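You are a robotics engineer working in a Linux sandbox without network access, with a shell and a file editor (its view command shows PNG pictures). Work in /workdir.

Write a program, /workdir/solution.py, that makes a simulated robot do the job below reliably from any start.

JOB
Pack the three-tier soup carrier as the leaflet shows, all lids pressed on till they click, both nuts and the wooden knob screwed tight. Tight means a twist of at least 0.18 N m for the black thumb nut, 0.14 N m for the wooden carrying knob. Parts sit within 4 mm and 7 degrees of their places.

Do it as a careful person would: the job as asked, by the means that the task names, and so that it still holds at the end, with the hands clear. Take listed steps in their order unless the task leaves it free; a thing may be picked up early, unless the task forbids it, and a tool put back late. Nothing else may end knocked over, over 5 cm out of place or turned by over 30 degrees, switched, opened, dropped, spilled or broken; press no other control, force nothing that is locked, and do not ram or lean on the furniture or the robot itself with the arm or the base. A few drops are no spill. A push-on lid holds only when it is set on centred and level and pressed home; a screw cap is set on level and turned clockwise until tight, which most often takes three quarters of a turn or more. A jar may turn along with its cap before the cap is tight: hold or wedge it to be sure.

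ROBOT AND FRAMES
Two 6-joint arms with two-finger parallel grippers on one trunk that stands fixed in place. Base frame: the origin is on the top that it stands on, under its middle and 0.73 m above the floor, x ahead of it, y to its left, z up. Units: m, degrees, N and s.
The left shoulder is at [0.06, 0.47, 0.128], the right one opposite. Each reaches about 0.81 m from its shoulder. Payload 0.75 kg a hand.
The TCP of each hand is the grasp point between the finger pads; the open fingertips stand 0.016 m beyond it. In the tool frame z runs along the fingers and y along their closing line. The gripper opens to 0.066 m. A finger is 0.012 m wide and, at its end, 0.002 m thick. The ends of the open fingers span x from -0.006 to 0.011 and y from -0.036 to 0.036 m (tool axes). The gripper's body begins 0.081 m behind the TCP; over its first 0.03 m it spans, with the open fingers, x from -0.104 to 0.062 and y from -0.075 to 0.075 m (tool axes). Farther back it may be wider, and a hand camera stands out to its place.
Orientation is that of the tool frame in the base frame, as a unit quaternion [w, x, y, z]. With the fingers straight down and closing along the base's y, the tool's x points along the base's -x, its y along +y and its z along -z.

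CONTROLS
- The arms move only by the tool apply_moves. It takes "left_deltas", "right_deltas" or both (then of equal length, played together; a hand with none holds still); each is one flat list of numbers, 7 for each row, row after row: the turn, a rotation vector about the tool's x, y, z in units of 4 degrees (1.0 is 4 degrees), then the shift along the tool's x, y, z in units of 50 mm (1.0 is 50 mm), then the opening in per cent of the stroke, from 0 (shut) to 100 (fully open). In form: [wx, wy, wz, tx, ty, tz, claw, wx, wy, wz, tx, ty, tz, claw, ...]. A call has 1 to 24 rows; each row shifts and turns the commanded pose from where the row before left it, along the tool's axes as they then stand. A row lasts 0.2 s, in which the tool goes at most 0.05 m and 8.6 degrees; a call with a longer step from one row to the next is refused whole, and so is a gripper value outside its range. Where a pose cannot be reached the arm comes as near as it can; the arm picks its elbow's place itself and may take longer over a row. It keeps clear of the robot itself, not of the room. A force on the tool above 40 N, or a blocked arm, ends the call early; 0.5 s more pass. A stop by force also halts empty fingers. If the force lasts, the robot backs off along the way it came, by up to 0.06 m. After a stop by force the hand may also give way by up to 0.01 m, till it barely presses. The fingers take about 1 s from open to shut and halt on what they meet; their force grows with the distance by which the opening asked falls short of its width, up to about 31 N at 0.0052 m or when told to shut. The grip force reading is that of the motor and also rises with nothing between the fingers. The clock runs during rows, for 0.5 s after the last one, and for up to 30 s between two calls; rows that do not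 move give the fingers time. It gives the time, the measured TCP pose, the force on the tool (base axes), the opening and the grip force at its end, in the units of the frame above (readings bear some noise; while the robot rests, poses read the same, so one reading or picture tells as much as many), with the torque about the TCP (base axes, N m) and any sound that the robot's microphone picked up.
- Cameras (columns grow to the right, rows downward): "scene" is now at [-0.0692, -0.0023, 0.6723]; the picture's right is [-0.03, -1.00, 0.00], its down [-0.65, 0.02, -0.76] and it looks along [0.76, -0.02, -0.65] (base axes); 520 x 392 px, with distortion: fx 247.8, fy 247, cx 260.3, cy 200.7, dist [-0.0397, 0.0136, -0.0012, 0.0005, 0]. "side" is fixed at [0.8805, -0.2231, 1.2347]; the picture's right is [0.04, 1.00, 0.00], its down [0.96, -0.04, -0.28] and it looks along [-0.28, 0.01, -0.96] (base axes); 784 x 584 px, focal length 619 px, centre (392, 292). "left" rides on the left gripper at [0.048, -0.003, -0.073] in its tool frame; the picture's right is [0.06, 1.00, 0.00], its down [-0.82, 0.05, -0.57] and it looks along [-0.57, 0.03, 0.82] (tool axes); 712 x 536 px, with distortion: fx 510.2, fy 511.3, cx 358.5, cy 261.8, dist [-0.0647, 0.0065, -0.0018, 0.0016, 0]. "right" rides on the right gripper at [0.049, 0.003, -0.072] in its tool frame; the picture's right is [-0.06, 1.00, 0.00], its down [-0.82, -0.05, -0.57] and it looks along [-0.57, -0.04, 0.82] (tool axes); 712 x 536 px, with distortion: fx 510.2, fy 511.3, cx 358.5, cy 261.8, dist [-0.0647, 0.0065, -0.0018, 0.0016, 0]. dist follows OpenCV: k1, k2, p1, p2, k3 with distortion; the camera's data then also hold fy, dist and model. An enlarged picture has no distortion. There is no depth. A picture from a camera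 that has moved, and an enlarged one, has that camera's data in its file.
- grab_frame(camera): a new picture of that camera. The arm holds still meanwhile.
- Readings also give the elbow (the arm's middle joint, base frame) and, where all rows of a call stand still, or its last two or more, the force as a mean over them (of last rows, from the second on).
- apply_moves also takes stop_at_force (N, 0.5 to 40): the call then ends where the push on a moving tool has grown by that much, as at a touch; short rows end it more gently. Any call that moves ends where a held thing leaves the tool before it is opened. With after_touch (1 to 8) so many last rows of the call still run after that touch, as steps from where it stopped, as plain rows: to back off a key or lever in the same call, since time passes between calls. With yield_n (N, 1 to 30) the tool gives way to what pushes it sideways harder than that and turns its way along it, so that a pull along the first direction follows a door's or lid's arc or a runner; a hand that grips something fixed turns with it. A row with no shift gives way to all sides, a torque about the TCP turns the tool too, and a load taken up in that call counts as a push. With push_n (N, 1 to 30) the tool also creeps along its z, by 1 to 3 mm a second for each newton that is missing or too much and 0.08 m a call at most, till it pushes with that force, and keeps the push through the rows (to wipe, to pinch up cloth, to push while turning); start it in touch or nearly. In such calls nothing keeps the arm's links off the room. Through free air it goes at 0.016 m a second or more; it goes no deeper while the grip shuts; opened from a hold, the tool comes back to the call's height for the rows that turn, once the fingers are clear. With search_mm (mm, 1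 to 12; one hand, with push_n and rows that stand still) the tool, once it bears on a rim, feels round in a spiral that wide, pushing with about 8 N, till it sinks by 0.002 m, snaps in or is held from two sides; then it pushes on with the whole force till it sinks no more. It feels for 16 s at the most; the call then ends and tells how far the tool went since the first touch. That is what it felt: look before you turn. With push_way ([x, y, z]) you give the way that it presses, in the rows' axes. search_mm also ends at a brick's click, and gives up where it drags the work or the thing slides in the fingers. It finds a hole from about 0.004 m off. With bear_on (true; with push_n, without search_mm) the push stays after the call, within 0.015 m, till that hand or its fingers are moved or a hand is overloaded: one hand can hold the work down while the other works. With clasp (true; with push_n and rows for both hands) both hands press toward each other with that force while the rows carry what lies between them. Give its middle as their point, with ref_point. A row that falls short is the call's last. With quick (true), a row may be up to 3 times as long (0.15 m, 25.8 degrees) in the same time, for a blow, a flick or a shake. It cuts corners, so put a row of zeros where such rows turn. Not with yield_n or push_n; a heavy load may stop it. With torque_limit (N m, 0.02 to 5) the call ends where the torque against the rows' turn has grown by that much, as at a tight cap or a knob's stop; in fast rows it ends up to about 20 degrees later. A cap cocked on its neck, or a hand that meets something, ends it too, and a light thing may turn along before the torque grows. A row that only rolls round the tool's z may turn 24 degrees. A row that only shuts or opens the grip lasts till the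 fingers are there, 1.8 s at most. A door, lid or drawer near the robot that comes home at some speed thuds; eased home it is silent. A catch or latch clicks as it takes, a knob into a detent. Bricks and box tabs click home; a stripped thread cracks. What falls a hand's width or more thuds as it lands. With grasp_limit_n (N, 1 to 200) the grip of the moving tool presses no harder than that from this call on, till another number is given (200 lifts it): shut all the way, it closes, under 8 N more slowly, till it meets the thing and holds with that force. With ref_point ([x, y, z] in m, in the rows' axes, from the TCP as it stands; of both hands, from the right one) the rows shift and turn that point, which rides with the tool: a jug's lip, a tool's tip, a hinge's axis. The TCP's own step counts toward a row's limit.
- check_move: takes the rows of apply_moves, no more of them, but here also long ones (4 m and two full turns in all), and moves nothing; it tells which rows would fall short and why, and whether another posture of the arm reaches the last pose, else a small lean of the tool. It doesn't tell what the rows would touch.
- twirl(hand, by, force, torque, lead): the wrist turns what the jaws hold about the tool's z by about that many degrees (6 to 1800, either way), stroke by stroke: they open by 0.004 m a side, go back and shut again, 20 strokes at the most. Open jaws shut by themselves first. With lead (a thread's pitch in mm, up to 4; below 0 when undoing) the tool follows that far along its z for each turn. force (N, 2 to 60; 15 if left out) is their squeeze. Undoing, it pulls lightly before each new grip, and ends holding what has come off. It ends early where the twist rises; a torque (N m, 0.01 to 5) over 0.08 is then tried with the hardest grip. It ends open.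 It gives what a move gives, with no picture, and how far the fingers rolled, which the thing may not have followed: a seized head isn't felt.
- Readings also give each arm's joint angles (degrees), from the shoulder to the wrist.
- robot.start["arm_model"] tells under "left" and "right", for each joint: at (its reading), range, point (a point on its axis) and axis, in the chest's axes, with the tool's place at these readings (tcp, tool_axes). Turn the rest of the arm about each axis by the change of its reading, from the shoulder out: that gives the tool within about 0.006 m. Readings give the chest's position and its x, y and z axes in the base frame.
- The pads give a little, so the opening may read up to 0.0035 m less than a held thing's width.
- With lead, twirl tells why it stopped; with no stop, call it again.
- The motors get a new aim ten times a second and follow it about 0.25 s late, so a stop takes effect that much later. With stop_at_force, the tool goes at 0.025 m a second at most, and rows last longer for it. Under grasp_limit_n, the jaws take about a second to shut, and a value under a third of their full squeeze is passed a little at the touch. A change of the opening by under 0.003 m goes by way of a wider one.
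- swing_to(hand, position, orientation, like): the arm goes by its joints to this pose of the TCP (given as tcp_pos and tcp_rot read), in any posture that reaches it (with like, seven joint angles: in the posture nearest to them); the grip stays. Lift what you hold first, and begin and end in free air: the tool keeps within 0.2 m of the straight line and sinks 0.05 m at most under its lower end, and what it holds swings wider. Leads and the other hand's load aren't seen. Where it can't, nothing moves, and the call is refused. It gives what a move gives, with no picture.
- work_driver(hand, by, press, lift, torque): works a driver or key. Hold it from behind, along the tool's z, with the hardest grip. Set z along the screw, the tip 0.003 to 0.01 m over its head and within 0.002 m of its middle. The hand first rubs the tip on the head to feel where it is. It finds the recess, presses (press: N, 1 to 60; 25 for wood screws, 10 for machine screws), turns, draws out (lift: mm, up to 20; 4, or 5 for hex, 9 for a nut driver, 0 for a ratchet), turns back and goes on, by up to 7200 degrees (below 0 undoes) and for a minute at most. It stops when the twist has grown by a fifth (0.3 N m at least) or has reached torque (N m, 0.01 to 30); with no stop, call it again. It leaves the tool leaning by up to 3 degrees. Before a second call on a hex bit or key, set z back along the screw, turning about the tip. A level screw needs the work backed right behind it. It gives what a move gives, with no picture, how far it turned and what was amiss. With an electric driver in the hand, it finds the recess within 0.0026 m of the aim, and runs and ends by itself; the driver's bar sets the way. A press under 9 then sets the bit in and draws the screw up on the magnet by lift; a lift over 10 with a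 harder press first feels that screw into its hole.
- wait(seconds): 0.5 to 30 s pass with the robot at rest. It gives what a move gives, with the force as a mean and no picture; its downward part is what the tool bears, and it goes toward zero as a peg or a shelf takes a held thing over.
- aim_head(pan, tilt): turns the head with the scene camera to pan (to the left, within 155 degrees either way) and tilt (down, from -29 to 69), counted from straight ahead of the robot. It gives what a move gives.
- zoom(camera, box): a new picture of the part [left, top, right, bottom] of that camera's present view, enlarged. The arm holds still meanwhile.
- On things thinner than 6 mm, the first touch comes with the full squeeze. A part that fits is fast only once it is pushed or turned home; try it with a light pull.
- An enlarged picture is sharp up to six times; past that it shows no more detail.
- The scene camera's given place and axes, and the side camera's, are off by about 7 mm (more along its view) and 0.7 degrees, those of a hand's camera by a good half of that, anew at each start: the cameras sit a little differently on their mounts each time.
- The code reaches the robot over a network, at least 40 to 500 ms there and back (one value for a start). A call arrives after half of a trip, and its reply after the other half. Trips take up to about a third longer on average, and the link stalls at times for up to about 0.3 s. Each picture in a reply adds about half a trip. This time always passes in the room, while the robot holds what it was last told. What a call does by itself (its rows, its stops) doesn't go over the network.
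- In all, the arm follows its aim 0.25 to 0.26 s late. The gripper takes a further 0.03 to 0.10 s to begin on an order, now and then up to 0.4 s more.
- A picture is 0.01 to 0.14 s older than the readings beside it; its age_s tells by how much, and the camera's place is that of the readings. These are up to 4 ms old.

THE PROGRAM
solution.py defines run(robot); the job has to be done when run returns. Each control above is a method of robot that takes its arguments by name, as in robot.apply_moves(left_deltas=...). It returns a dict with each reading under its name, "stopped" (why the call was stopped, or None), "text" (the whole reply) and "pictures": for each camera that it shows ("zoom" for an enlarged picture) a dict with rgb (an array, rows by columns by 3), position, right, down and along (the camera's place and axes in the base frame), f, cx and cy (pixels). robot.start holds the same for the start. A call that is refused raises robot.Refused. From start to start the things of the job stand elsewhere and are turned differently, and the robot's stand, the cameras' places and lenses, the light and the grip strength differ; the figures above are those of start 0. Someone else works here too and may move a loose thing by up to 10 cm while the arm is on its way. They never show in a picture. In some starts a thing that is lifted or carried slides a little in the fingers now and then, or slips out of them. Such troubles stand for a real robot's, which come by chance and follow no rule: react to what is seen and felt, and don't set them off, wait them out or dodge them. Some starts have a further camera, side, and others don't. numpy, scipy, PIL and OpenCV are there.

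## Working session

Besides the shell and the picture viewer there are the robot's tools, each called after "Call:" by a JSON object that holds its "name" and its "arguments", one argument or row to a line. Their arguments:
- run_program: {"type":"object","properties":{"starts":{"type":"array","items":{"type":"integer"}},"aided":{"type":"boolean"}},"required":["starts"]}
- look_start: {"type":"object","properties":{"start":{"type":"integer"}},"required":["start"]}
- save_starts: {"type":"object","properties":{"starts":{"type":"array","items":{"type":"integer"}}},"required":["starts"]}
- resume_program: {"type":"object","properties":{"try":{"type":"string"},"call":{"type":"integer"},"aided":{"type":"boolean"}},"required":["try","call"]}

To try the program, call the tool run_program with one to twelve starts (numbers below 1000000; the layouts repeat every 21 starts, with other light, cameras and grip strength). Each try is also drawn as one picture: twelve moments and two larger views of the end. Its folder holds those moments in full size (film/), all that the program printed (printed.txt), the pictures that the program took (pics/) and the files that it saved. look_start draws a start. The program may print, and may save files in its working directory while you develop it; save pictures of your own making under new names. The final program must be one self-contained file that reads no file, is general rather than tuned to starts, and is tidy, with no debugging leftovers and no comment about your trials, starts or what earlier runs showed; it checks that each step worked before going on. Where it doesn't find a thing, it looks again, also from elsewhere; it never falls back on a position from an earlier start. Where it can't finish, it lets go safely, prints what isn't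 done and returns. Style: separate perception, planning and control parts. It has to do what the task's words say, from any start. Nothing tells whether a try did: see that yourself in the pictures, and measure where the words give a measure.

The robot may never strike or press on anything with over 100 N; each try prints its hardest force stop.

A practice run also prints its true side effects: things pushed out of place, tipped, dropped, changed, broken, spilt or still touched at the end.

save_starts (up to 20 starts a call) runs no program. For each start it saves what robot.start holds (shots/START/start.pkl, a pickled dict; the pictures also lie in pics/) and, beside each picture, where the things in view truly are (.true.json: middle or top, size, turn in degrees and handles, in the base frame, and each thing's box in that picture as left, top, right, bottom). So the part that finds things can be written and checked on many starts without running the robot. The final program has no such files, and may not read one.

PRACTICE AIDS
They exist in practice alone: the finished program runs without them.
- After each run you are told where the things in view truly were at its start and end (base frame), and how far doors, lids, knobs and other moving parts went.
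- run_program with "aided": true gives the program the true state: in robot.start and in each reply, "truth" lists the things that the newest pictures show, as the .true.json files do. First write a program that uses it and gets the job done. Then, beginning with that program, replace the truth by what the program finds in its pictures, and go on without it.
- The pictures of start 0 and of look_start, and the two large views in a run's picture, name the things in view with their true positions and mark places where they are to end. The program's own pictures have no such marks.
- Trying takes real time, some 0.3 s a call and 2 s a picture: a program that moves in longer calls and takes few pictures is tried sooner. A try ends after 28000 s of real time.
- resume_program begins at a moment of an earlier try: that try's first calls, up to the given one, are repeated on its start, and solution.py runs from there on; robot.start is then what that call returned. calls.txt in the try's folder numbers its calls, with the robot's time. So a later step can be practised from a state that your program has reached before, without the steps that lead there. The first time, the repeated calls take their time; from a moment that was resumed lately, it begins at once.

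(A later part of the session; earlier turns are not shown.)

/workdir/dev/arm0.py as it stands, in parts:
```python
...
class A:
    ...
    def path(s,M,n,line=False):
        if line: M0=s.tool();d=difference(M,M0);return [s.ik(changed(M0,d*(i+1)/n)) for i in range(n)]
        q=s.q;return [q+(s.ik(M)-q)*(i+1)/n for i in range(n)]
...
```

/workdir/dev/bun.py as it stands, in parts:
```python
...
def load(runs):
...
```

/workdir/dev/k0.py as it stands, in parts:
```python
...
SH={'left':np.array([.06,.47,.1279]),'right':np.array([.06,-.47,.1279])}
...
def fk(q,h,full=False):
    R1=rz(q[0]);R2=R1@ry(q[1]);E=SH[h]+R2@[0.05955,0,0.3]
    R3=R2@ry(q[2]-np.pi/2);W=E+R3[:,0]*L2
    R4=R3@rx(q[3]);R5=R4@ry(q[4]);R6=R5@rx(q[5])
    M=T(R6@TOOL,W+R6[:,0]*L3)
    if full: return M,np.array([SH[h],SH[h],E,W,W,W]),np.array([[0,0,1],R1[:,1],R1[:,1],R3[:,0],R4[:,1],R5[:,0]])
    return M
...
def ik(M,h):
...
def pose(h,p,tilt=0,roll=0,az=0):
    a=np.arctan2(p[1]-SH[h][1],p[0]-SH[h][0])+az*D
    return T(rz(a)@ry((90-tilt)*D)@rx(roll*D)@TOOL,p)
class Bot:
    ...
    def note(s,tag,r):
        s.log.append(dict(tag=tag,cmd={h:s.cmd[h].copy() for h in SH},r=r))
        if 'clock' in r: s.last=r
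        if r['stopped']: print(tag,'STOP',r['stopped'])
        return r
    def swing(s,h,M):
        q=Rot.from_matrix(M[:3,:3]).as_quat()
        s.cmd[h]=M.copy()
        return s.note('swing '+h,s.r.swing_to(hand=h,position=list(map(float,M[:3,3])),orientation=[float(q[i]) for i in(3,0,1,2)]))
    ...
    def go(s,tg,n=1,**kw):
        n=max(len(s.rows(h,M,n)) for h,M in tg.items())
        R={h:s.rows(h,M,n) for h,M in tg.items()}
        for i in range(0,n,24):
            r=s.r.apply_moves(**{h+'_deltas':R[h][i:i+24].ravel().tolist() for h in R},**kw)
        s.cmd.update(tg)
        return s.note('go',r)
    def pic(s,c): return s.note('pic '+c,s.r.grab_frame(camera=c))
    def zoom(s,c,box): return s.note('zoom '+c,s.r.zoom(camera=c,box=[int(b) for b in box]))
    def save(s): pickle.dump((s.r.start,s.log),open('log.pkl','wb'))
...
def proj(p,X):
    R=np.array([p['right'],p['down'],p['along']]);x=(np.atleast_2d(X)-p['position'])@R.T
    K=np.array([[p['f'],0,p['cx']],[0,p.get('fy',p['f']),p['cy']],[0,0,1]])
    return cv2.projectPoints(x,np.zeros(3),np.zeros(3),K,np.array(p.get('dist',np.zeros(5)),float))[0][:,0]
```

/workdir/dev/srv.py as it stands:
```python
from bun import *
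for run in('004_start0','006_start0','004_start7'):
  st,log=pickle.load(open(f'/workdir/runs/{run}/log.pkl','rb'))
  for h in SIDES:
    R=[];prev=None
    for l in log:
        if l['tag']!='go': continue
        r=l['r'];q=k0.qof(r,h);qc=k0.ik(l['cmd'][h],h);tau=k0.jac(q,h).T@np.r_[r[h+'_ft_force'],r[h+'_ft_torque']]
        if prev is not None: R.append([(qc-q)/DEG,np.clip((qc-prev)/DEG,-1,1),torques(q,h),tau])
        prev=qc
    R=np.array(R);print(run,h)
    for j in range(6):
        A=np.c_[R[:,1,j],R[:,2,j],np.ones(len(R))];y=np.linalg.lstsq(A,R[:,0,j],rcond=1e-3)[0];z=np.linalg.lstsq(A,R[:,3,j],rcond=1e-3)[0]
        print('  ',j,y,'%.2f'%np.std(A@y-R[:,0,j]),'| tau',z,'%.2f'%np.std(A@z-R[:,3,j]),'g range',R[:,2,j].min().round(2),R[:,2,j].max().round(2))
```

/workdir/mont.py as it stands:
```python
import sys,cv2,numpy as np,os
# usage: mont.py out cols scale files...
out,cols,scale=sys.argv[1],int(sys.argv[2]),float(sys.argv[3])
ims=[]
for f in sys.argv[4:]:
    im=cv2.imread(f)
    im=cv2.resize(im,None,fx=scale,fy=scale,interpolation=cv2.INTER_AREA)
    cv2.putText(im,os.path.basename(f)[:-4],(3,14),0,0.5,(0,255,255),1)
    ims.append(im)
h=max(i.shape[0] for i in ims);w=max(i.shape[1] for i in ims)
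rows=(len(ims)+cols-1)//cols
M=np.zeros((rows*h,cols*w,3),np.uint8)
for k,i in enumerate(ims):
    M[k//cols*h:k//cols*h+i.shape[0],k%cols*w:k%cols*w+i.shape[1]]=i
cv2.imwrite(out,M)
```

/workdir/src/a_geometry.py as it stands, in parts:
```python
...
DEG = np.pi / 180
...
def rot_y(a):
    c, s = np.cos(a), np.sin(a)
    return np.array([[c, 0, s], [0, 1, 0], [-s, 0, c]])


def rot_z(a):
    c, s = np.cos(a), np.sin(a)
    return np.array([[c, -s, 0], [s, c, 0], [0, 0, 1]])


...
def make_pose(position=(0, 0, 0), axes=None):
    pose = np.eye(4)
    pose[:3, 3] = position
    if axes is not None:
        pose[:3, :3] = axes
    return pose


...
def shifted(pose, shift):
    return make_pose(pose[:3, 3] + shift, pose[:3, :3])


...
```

View /workdir/v/a.png

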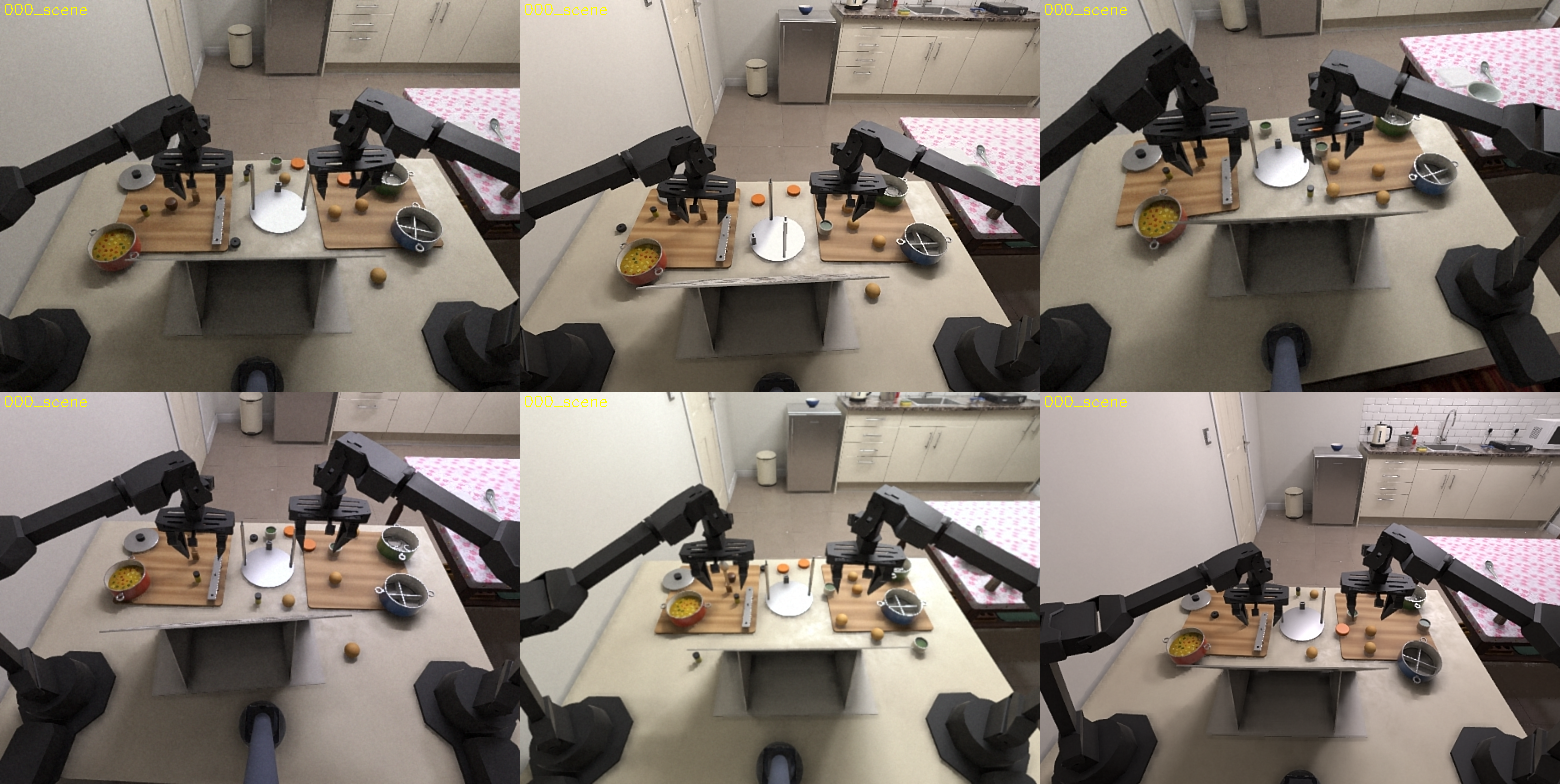

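```bash
cd /workdir; cat > /tmp/a.py <<'E'
import json,glob,pickle,numpy as np,sys
for s in range(12):
    U={}
    for f in glob.glob(f'shots/{s}/pics/*.true.json'):
        for t in json.load(open(f))['things']: U[t['name'],tuple(t['centre'])]=t
    for t in U.values():
        if t['tilt']>2 or (t['tilt']>0 and 'spoon' not in t['name']): print(s,t)
E
python3 /tmp/a.py; cd dev; python3 srv.py | head -30; cd ..; python3 - <<'E'
import cv2,numpy as np
ims=[cv2.imread(f'/workdir/shots/{s}/pics/000_side.png') for s in range(12)]
print([i.shape for i in ims])
E
python3 mont.py v/a.png 3 0.8 shots/{1,2,3,5,7,9}/pics/000_side.png
```

```text
1 {'name': 'chutney pot', 'centre': [0.661, -0.388, 0.02], 'size': [0.042, 0.042, 0.029], 'yaw': -6.0, 'tilt': 17, 'foot_top_z': [-0.001, 0.04]}
3 {'name': 'red soup tin', 'centre': [0.347, 0.279, 0.032], 'size': [0.169, 0.121, 0.05], 'yaw': 175.0, 'tilt': 8, 'foot_top_z': [-0.005, 0.069], 'handles': [[0.35, 0.337, 0.052]], 'box': [509, -13, 720, 200]}
6 {'name': 'chutney pot', 'centre': [0.653, -0.32, 0.019], 'size': [0.042, 0.042, 0.029], 'yaw': 92.0, 'tilt': 15, 'foot_top_z': [-0.001, 0.038]}
7 {'name': 'mini roll', 'centre': [0.347, -0.309, 0.018], 'size': [0.039, 0.039, 0.03], 'yaw': -180.0, 'tilt': 16, 'foot_top_z': [-0.002, 0.038]}
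8 {'name': 'oil phial', 'centre': [0.719, 0.25, 0.01], 'size': [0.02, 0.02, 0.038], 'yaw': -95.0, 'tilt': 89, 'foot_top_z': [-0.002, 0.021], 'box': [461, 438, 486, 473]}
8 {'name': 'chutney lid', 'centre': [0.655, -0.157, 0.013], 'size': [0.049, 0.049, 0.015], 'yaw': -177.0, 'tilt': 13, 'foot_top_z': [0.0, 0.026]}
9 {'name': 'blue tin', 'centre': [0.348, -0.362, 0.032], 'size': [0.169, 0.121, 0.05], 'yaw': 156.0, 'tilt': 8, 'foot_top_z': [-0.006, 0.07], 'handles': [[0.369, -0.309, 0.054]]}
9 {'name': 'chutney lid', 'centre': [0.702, -0.287, 0.015], 'size': [0.049, 0.049, 0.015], 'yaw': 165.0, 'tilt': 19, 'foot_top_z': [-0.002, 0.032]}
10 {'name': 'chutney pot', 'centre': [0.705, -0.321, 0.021], 'size': [0.042, 0.042, 0.029], 'yaw': 75.0, 'tilt': 21, 'foot_top_z': [-0.002, 0.043]}
11 {'name': 'oil phial', 'centre': [0.345, 0.253, 0.01], 'size': [0.02, 0.02, 0.038], 'yaw': 88.0, 'tilt': 89, 'foot_top_z': [-0.002, 0.021], 'box': [426, 84, 462, 142]}
004_start0 left
   0 [0.12 0.   0.03] 0.09 | tau [0.02 0.   0.03] 0.38 g range 0.0 0.0
   1 [ 0.72 -0.19  0.49] 0.13 | tau [-0.08  0.16 -0.69] 1.02 g range 2.89 8.29
   2 [ 0.47 -0.28  0.67] 0.25 | tau [-2.63  2.07 -8.61] 1.01 g range 4.16 4.66
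   3 [ 0.23 -0.74 -0.02] 0.11 | tau [-0.25 -0.3   0.03] 0.10 g range -0.15 0.2
   4 [ 0.24 -1.14  0.06] 0.16 | tau [0.42 0.   0.11] 1.75 g range -0.03 0.37
   5 [ 0.25 -2.13 -0.02] 0.12 | tau [-0.02  0.41 -0.02] 0.02 g range -0.03 0.04
004_start0 right
   0 [0.09 0.   0.05] 0.12 | tau [-0.04  0.    0.01] 0.30 g range 0.0 0.0
   1 [ 0.68 -0.12 -0.05] 0.11 | tau [-0.02  0.1  -0.37] 0.83 g range 2.93 8.29
   2 [ 0.45 -0.74  2.78] 0.16 | tau [-2.19  1.26 -5.24] 0.91 g range 4.16 4.66
   3 [ 0.31 -0.03 -0.01] 0.06 | tau [-0.14 -0.29 -0.  ] 0.06 g range -0.2 0.15
   4 [ 0.27 -0.49 -0.04] 0.16 | tau [ 0.26 -0.92  0.08] 1.50 g range -0.03 0.37
   5 [ 0.19 -0.2   0.09] 0.19 | tau [-0.01  0.54 -0.01] 0.03 g range -0.04 0.03
006_start0 left
   0 [0.08 0.   0.01] 0.10 | tau [-0.03  0.   -0.02] 0.28 g range 0.0 0.0
   1 [ 0.64 -0.2   0.65] 0.20 | tau [-0.16 -0.01  0.49] 0.72 g range 4.0 9.87
   2 [ 0.41 -0.12 -0.07] 0.15 | tau [-2.49 -0.96  4.  ] 0.88 g range 3.33 4.81
   3 [ 0.36 -0.75 -0.09] 0.08 | tau [-0.   -1.07  0.02] 0.10 g range -0.28 0.25
   4 [ 0.19  0.08 -0.16] 0.19 | tau [-0.33 -0.83 -0.07] 1.62 g range -0.12 0.51
   5 [ 0.15  6.05 -0.15] 0.12 | tau [ 0.04 -3.62  0.01] 0.02 g range -0.01 0.02
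006_start0 right
   0 [ 0.11  0.   -0.03] 0.09 | tau [-0.04  0.    0.03] 0.22 g range 0.0 0.0
   1 [ 0.75 -0.19  0.53] 0.20 | tau [-0.11  0.2  -1.01] 0.49 g range 0.92 9.75
   2 [ 0.39 -0.1  -0.08] 0.19 | tau [-2.46 -0.46  2.43] 0.43 g range 3.47 4.79
   3 [-0.    0.05  0.05] 0.19 | tau [-0.    0.27  0.04] 0.09 g range -0.1 0.1
   4 [ 0.26 -1.01  0.15] 0.22 | tau [-0.03 -7.35  2.14] 0.89 g range 0.06 0.51
   5 [ 0.14 10.31  0.09] 0.25 | tau [ 0.03 -4.37  0.01] 0.04 g range -0.02 0.02
004_start7 left
   0 [0.12 0.   0.  ] 0.09 | tau [-0.06  0.   -0.02] 0.28 g range 0.0 0.0
[(584, 784, 3), (584, 784, 3), (584, 784, 3), (584, 784, 3), (584, 784, 3), (584, 784, 3), (584, 784, 3), (584, 784, 3), (584, 784, 3), (584, 784, 3), (584, 784, 3), (584, 784, 3)]
```

View /workdir/v/a.png

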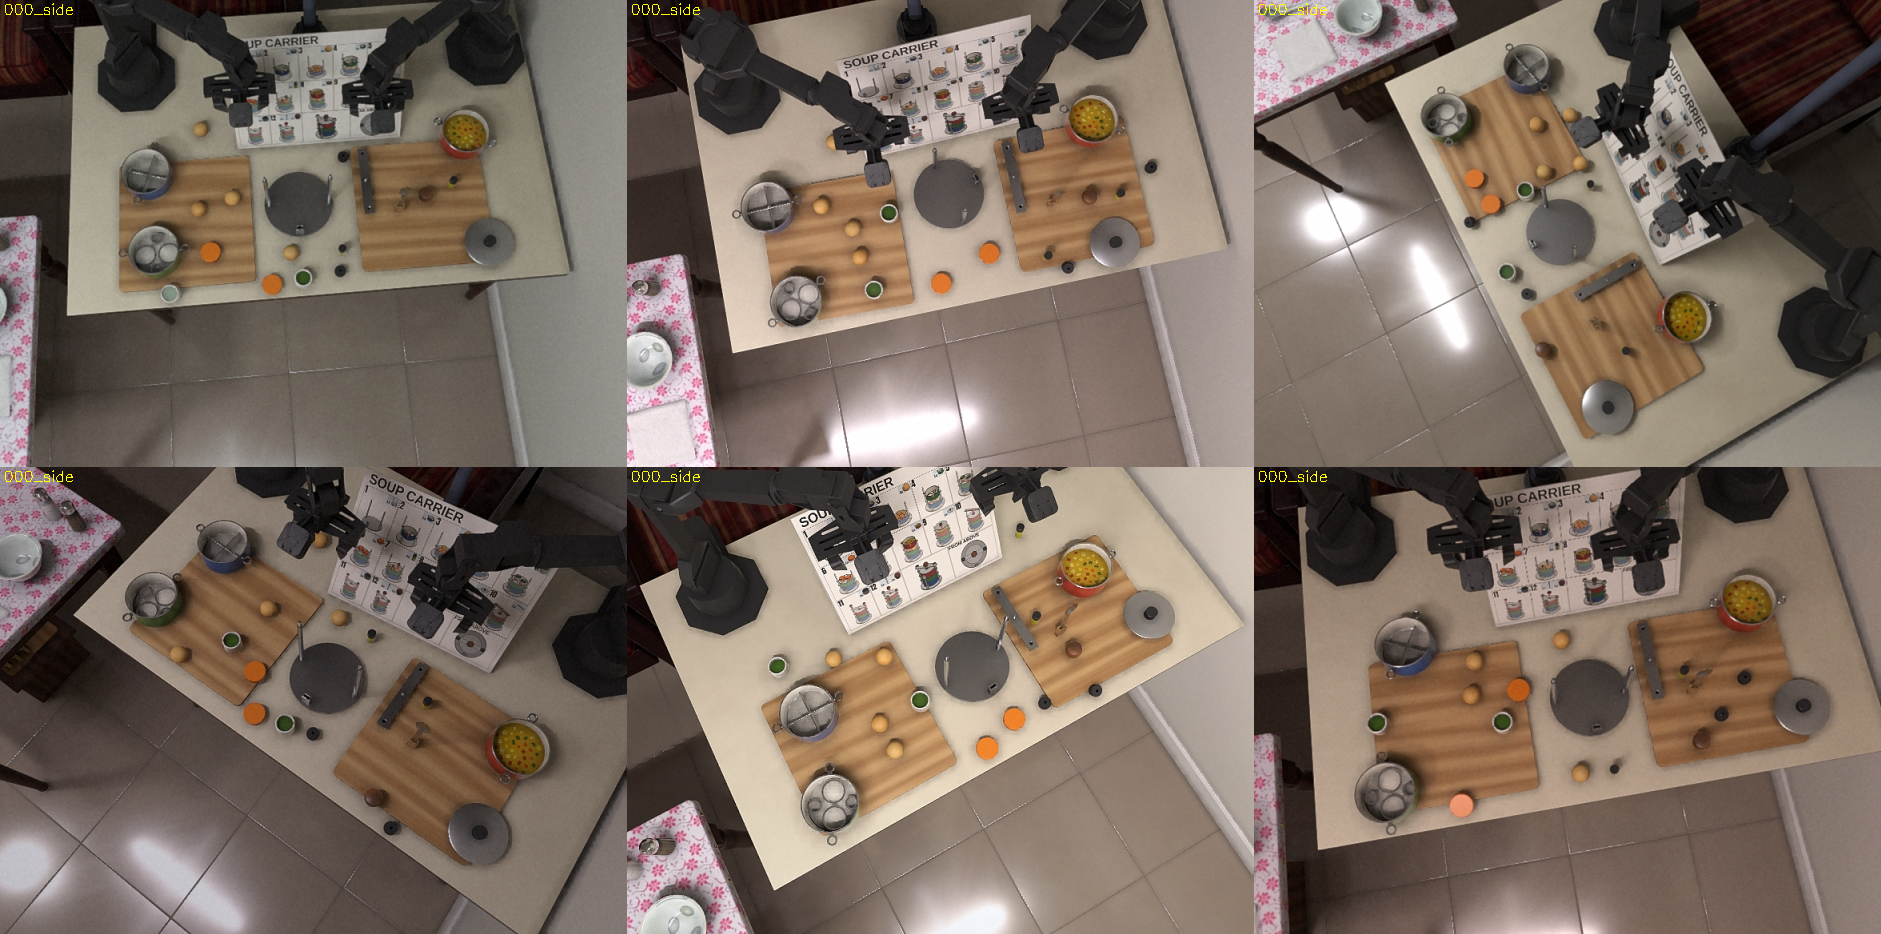

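Call:
{"name": "save_starts", "arguments": {
  "starts": [12,13,14,15,16,17,18,19,20,21,29]
}}

```text
shots/12: start.pkl, pics/000_scene.true.json, pics/000_right.true.json, pics/000_left.true.json, pics/000_side.true.json
shots/13: start.pkl, pics/000_scene.true.json, pics/000_right.true.json, pics/000_left.true.json, pics/000_side.true.json
shots/14: start.pkl, pics/000_scene.true.json, pics/000_right.true.json, pics/000_left.true.json, pics/000_side.true.json
shots/15: start.pkl, pics/000_scene.true.json, pics/000_right.true.json, pics/000_left.true.json, pics/000_side.true.json
shots/16: start.pkl, pics/000_scene.true.json, pics/000_right.true.json, pics/000_left.true.json, pics/000_side.true.json
shots/17: start.pkl, pics/000_scene.true.json, pics/000_right.true.json, pics/000_left.true.json, pics/000_side.true.json
shots/18: start.pkl, pics/000_scene.true.json, pics/000_right.true.json, pics/000_left.true.json, pics/000_side.true.json
shots/19: start.pkl, pics/000_scene.true.json, pics/000_right.true.json, pics/000_left.true.json, pics/000_side.true.json
shots/20: start.pkl, pics/000_scene.true.json, pics/000_right.true.json, pics/000_left.true.json, pics/000_side.true.json
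shots/21: start.pkl, pics/000_scene.true.json, pics/000_right.true.json, pics/000_left.true.json, pics/000_side.true.json
shots/29: start.pkl, pics/000_scene.true.json, pics/000_right.true.json, pics/000_left.true.json, pics/000_side.true.json
```

```bash
cd /workdir; cat > dev/tr.py <<'E'
import json,glob
def truth(s):
    U={}
    for f in glob.glob(f'/workdir/shots/{s%21}/pics/*.true.json'):
        for t in json.load(open(f))['things']: U[t['name'],tuple(t['centre'])]=t
    return list(U.values())
E
cat > /tmp/a.py <<'E'
import sys;sys.path.insert(0,'dev')
from tr import *
import numpy as np
for s in list(range(21)):
    T=truth(s);D=lambda t:min(np.hypot(t['centre'][0]-.06,t['centre'][1]-y) for y in(.47,-.47))
    far=sorted(T,key=D)[-2:];fr=[t for t in T if 'frame' in t['name']][0];yk=[t for t in T if 'yoke' in t['name']][0]
    print(s,len(T),fr['centre'][:2],fr['yaw'],'yoke',yk['centre'],yk['yaw'],[(t['name'][-4:],round(float(D(t)),3)) for t in far],[(t['name'][-5:],t['tilt'],round(float(D(t)),2)) for t in T if t['tilt']>2])
for s in(0,21,8,29):
    print(s,[(t['centre'],t['tilt']) for t in json.load(open(f'/workdir/shots/{s}/pics/000_side.true.json'))['things'] if 'phial' in t['name'] or 'frame' in t['name']])
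E
python3 /tmp/a.py
```

```text
0 16 [0.51, -0.05] 90.0 yoke [0.467, 0.143, 0.026] 180.0 [('roll', 0.688), (' lid', 0.699)] []
1 16 [0.457, -0.067] 88.0 yoke [0.415, 0.105, 0.026] -180.0 [('hial', 0.689), (' pot', 0.715)] [('y pot', 17, 0.61)]
2 16 [0.42, -0.007] -165.0 yoke [0.415, 0.155, 0.026] 180.0 [(' lid', 0.666), (' lid', 0.696)] []
3 16 [0.51, -0.05] 90.0 yoke [0.466, 0.113, 0.026] -179.0 [(' lid', 0.637), (' pot', 0.762)] [('p tin', 8, 0.34)]
4 16 [0.531, -0.065] -84.0 yoke [0.415, 0.105, 0.026] -180.0 [('hial', 0.618), ('rame', 0.621)] []
5 16 [0.472, -0.006] 88.0 yoke [0.415, 0.155, 0.026] 180.0 [(' lid', 0.692), (' pot', 0.721)] []
6 16 [0.415, -0.015] -4.0 yoke [0.41, 0.175, 0.026] -179.0 [('roll', 0.689), ('roll', 0.715)] [('y pot', 15, 0.61)]
7 16 [0.516, -0.037] 96.0 yoke [0.465, 0.105, 0.026] -180.0 [(' lid', 0.736), (' lid', 0.76)] [(' roll', 16, 0.33)]
8 16 [0.51, -0.05] 90.0 yoke [0.475, 0.105, 0.026] 157.0 [('hial', 0.695), ('roll', 0.715)] [('phial', 89, 0.69), ('y lid', 13, 0.67)]
9 16 [0.52, 0.012] 90.0 yoke [0.465, 0.155, 0.026] -180.0 [('roll', 0.756), ('hial', 0.763)] [('e tin', 8, 0.31), ('y lid', 19, 0.67)]
10 16 [0.519, -0.05] -5.0 yoke [0.465, 0.105, 0.026] -180.0 [(' pot', 0.662), (' lid', 0.77)] [('y pot', 21, 0.66)]
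11 16 [0.51, 0.05] 90.0 yoke [0.465, 0.205, 0.026] -180.0 [(' tin', 0.62), (' lid', 0.659)] [('phial', 89, 0.36)]
12 16 [0.548, -0.064] 90.0 yoke [0.469, 0.115, 0.026] -180.0 [(' lid', 0.716), (' pot', 0.757)] [(' roll', 29, 0.7), (' roll', 26, 0.44)]
13 16 [0.411, -0.037] -92.0 yoke [0.466, 0.103, 0.026] 9.0 [(' lid', 0.67), (' pot', 0.699)] [(' yoke', 5, 0.55), ('y lid', 22, 0.6)]
14 16 [0.46, 0.05] 90.0 yoke [0.415, 0.205, 0.026] 180.0 [(' lid', 0.693), (' pot', 0.709)] []
15 16 [0.468, -0.04] 92.0 yoke [0.415, 0.105, 0.026] -180.0 [(' pot', 0.68), ('roll', 0.751)] []
16 16 [0.413, -0.012] 92.0 yoke [0.391, 0.153, 0.025] -22.0 [(' lid', 0.685), (' pot', 0.696)] [(' yoke', 5, 0.46)]
17 16 [0.46, 0.05] 90.0 yoke [0.411, 0.219, 0.026] -178.0 [('roll', 0.706), (' lid', 0.732)] [('p tin', 8, 0.24)]
18 16 [0.46, 0.0] 90.0 yoke [0.415, 0.155, 0.026] -180.0 [('hial', 0.673), (' lid', 0.708)] [('n tin', 9, 0.52)]
19 16 [0.46, 0.0] 90.0 yoke [0.415, 0.155, 0.026] 180.0 [(' lid', 0.692), (' pot', 0.721)] [('y lid', 22, 0.64)]
20 16 [0.542, 0.004] -77.0 yoke [0.465, 0.155, 0.026] 180.0 [('rame', 0.67), ('hial', 0.671)] [(' roll', 32, 0.34), ('y pot', 16, 0.65)]
0 [([0.51, -0.05, 0.093], 0), ([0.667, 0.199, 0.028], 0), ([0.505, 0.239, 0.028], 0)]
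21 [([0.51, -0.05, 0.093], 0), ([0.667, 0.199, 0.028], 0), ([0.505, 0.239, 0.028], 0)]
8 [([0.51, -0.05, 0.093], 0), ([0.693, 0.211, 0.028], 0), ([0.719, 0.25, 0.01], 89)]
29 [([0.51, -0.05, 0.093], 0), ([0.693, 0.211, 0.028], 0), ([0.719, 0.249, 0.01], 89)]
```

```bash
cd /workdir
cat > solution.py <<'E'
import sys,time; sys.path.insert(0,'/workdir/dev');sys.path.insert(0,'/workdir/src')
from b_kinematics import *
import k0
from k0 import Bot,pose
LOOKS=[((.28,-.28),0,70,.37),((.42,-.46),-20,65,.36),((.62,-.42),0,55,.39),((.50,-.40),-85,50,.42),((.62,-.18),0,50,.42),((.60,0),-10,38,.50),((.40,-.05),10,55,.41),((.42,-.15),70,50,.42)]
def look(h,t,az,el,d):
    s=1 if h=='right' else -1
    t=np.array([t[0],t[1]*s,0]);a=np.arctan2(t[1]-k0.SH[h][1],t[0]-.06)+s*az*DEG
    R=rz_ry(a,(55-el)*DEG);c=t-d*np.array([np.cos(a)*np.cos(el*DEG),np.sin(a)*np.cos(el*DEG),-np.sin(el*DEG)])
    return make_pose(c-R@[.048,0,-.073],R)
def rz_ry(a,t): return rot_z(a)@rot_y(np.pi-t)
def run(robot):
    b=Bot(robot)
    b.note('head',robot.aim_head(pan=0,tilt=48))
    rest={h:pose(h,[.25,.40*s,.27],15) for h,s in(('left',1),('right',-1))}
    for h in rest: b.swing(h,rest[h])
    p=b.pic('scene')['pictures']['scene']
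    for c,w in(((.57,.33),.25),((.57,0),.23),((.57,-.33),.25),((.31,.3),.26),((.31,-.3),.26)):
        c=np.array([*c,.02]);u=k0.proj(p,c)[0];r=p['f']*w/((c-p['position'])@p['along'])
        b.zoom('scene',[u[0]-r,u[1]-.754*r,u[0]+r,u[1]+.754*r])
    for l in LOOKS:
        b.go({h:look(h,*l) for h in rest});b.note('wait',robot.wait(seconds=.5))
        for h in rest: b.pic(h)
    if robot.start['head pan, tilt'][0] in(-1.5,-1.7,-1.3):
        M={'left':pose('left',[.66,.40,.20],35,0),'right':pose('right',[.55,-.35,.12],3,30)}
        b.go({h:shifted(M[h],[0,0,.05]) for h in M});b.go(M);q={h:k0.ik(M[h],h) for h in M}
        amp=np.array([.6,1.5,1.2,.8,.8,.8])*DEG
        for s in np.r_[np.linspace(0,1,6),np.linspace(1,-1,31),np.linspace(-1,1,31),-1,1,-1,0]:
            b.go({h:k0.fk(q[h]+amp*s,h) for h in M});b.log[-1]['tag']='stair'
            if abs(s)==1:
                for i in range(2): b.note('rest',robot.wait(seconds=2))
    b.save()
if __name__=='__main__':
    for l in LOOKS: M=look('right',*l);print(M[:3,3].round(3),(k0.ik(M,'right')/DEG).round())
E
python3 solution.py
```

```text
[ 0.205 -0.345  0.265] [ 41. -22. 106.   0. 111.   0.]
[ 0.308 -0.423  0.246] [  7. -14. 102.   4. 101.  26.]
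[ 0.445 -0.436  0.246] [ 5.  5. 80. -0. 95.  0.]
[ 0.448 -0.191  0.253] [ 38.  29.  43.  -5. 110. 112.]
[ 0.428 -0.279  0.253] [27.  8. 76. -0. 92.  0.]
[ 0.32  -0.168  0.252] [52. -3. 91. -6. 77. 22.]
[ 0.309 -0.214  0.263] [ 46.  -0.  83.   0.  97. -15.]
[ 0.5   -0.351  0.253] [ 13.  21.  56.   5. 104. -97.]
```

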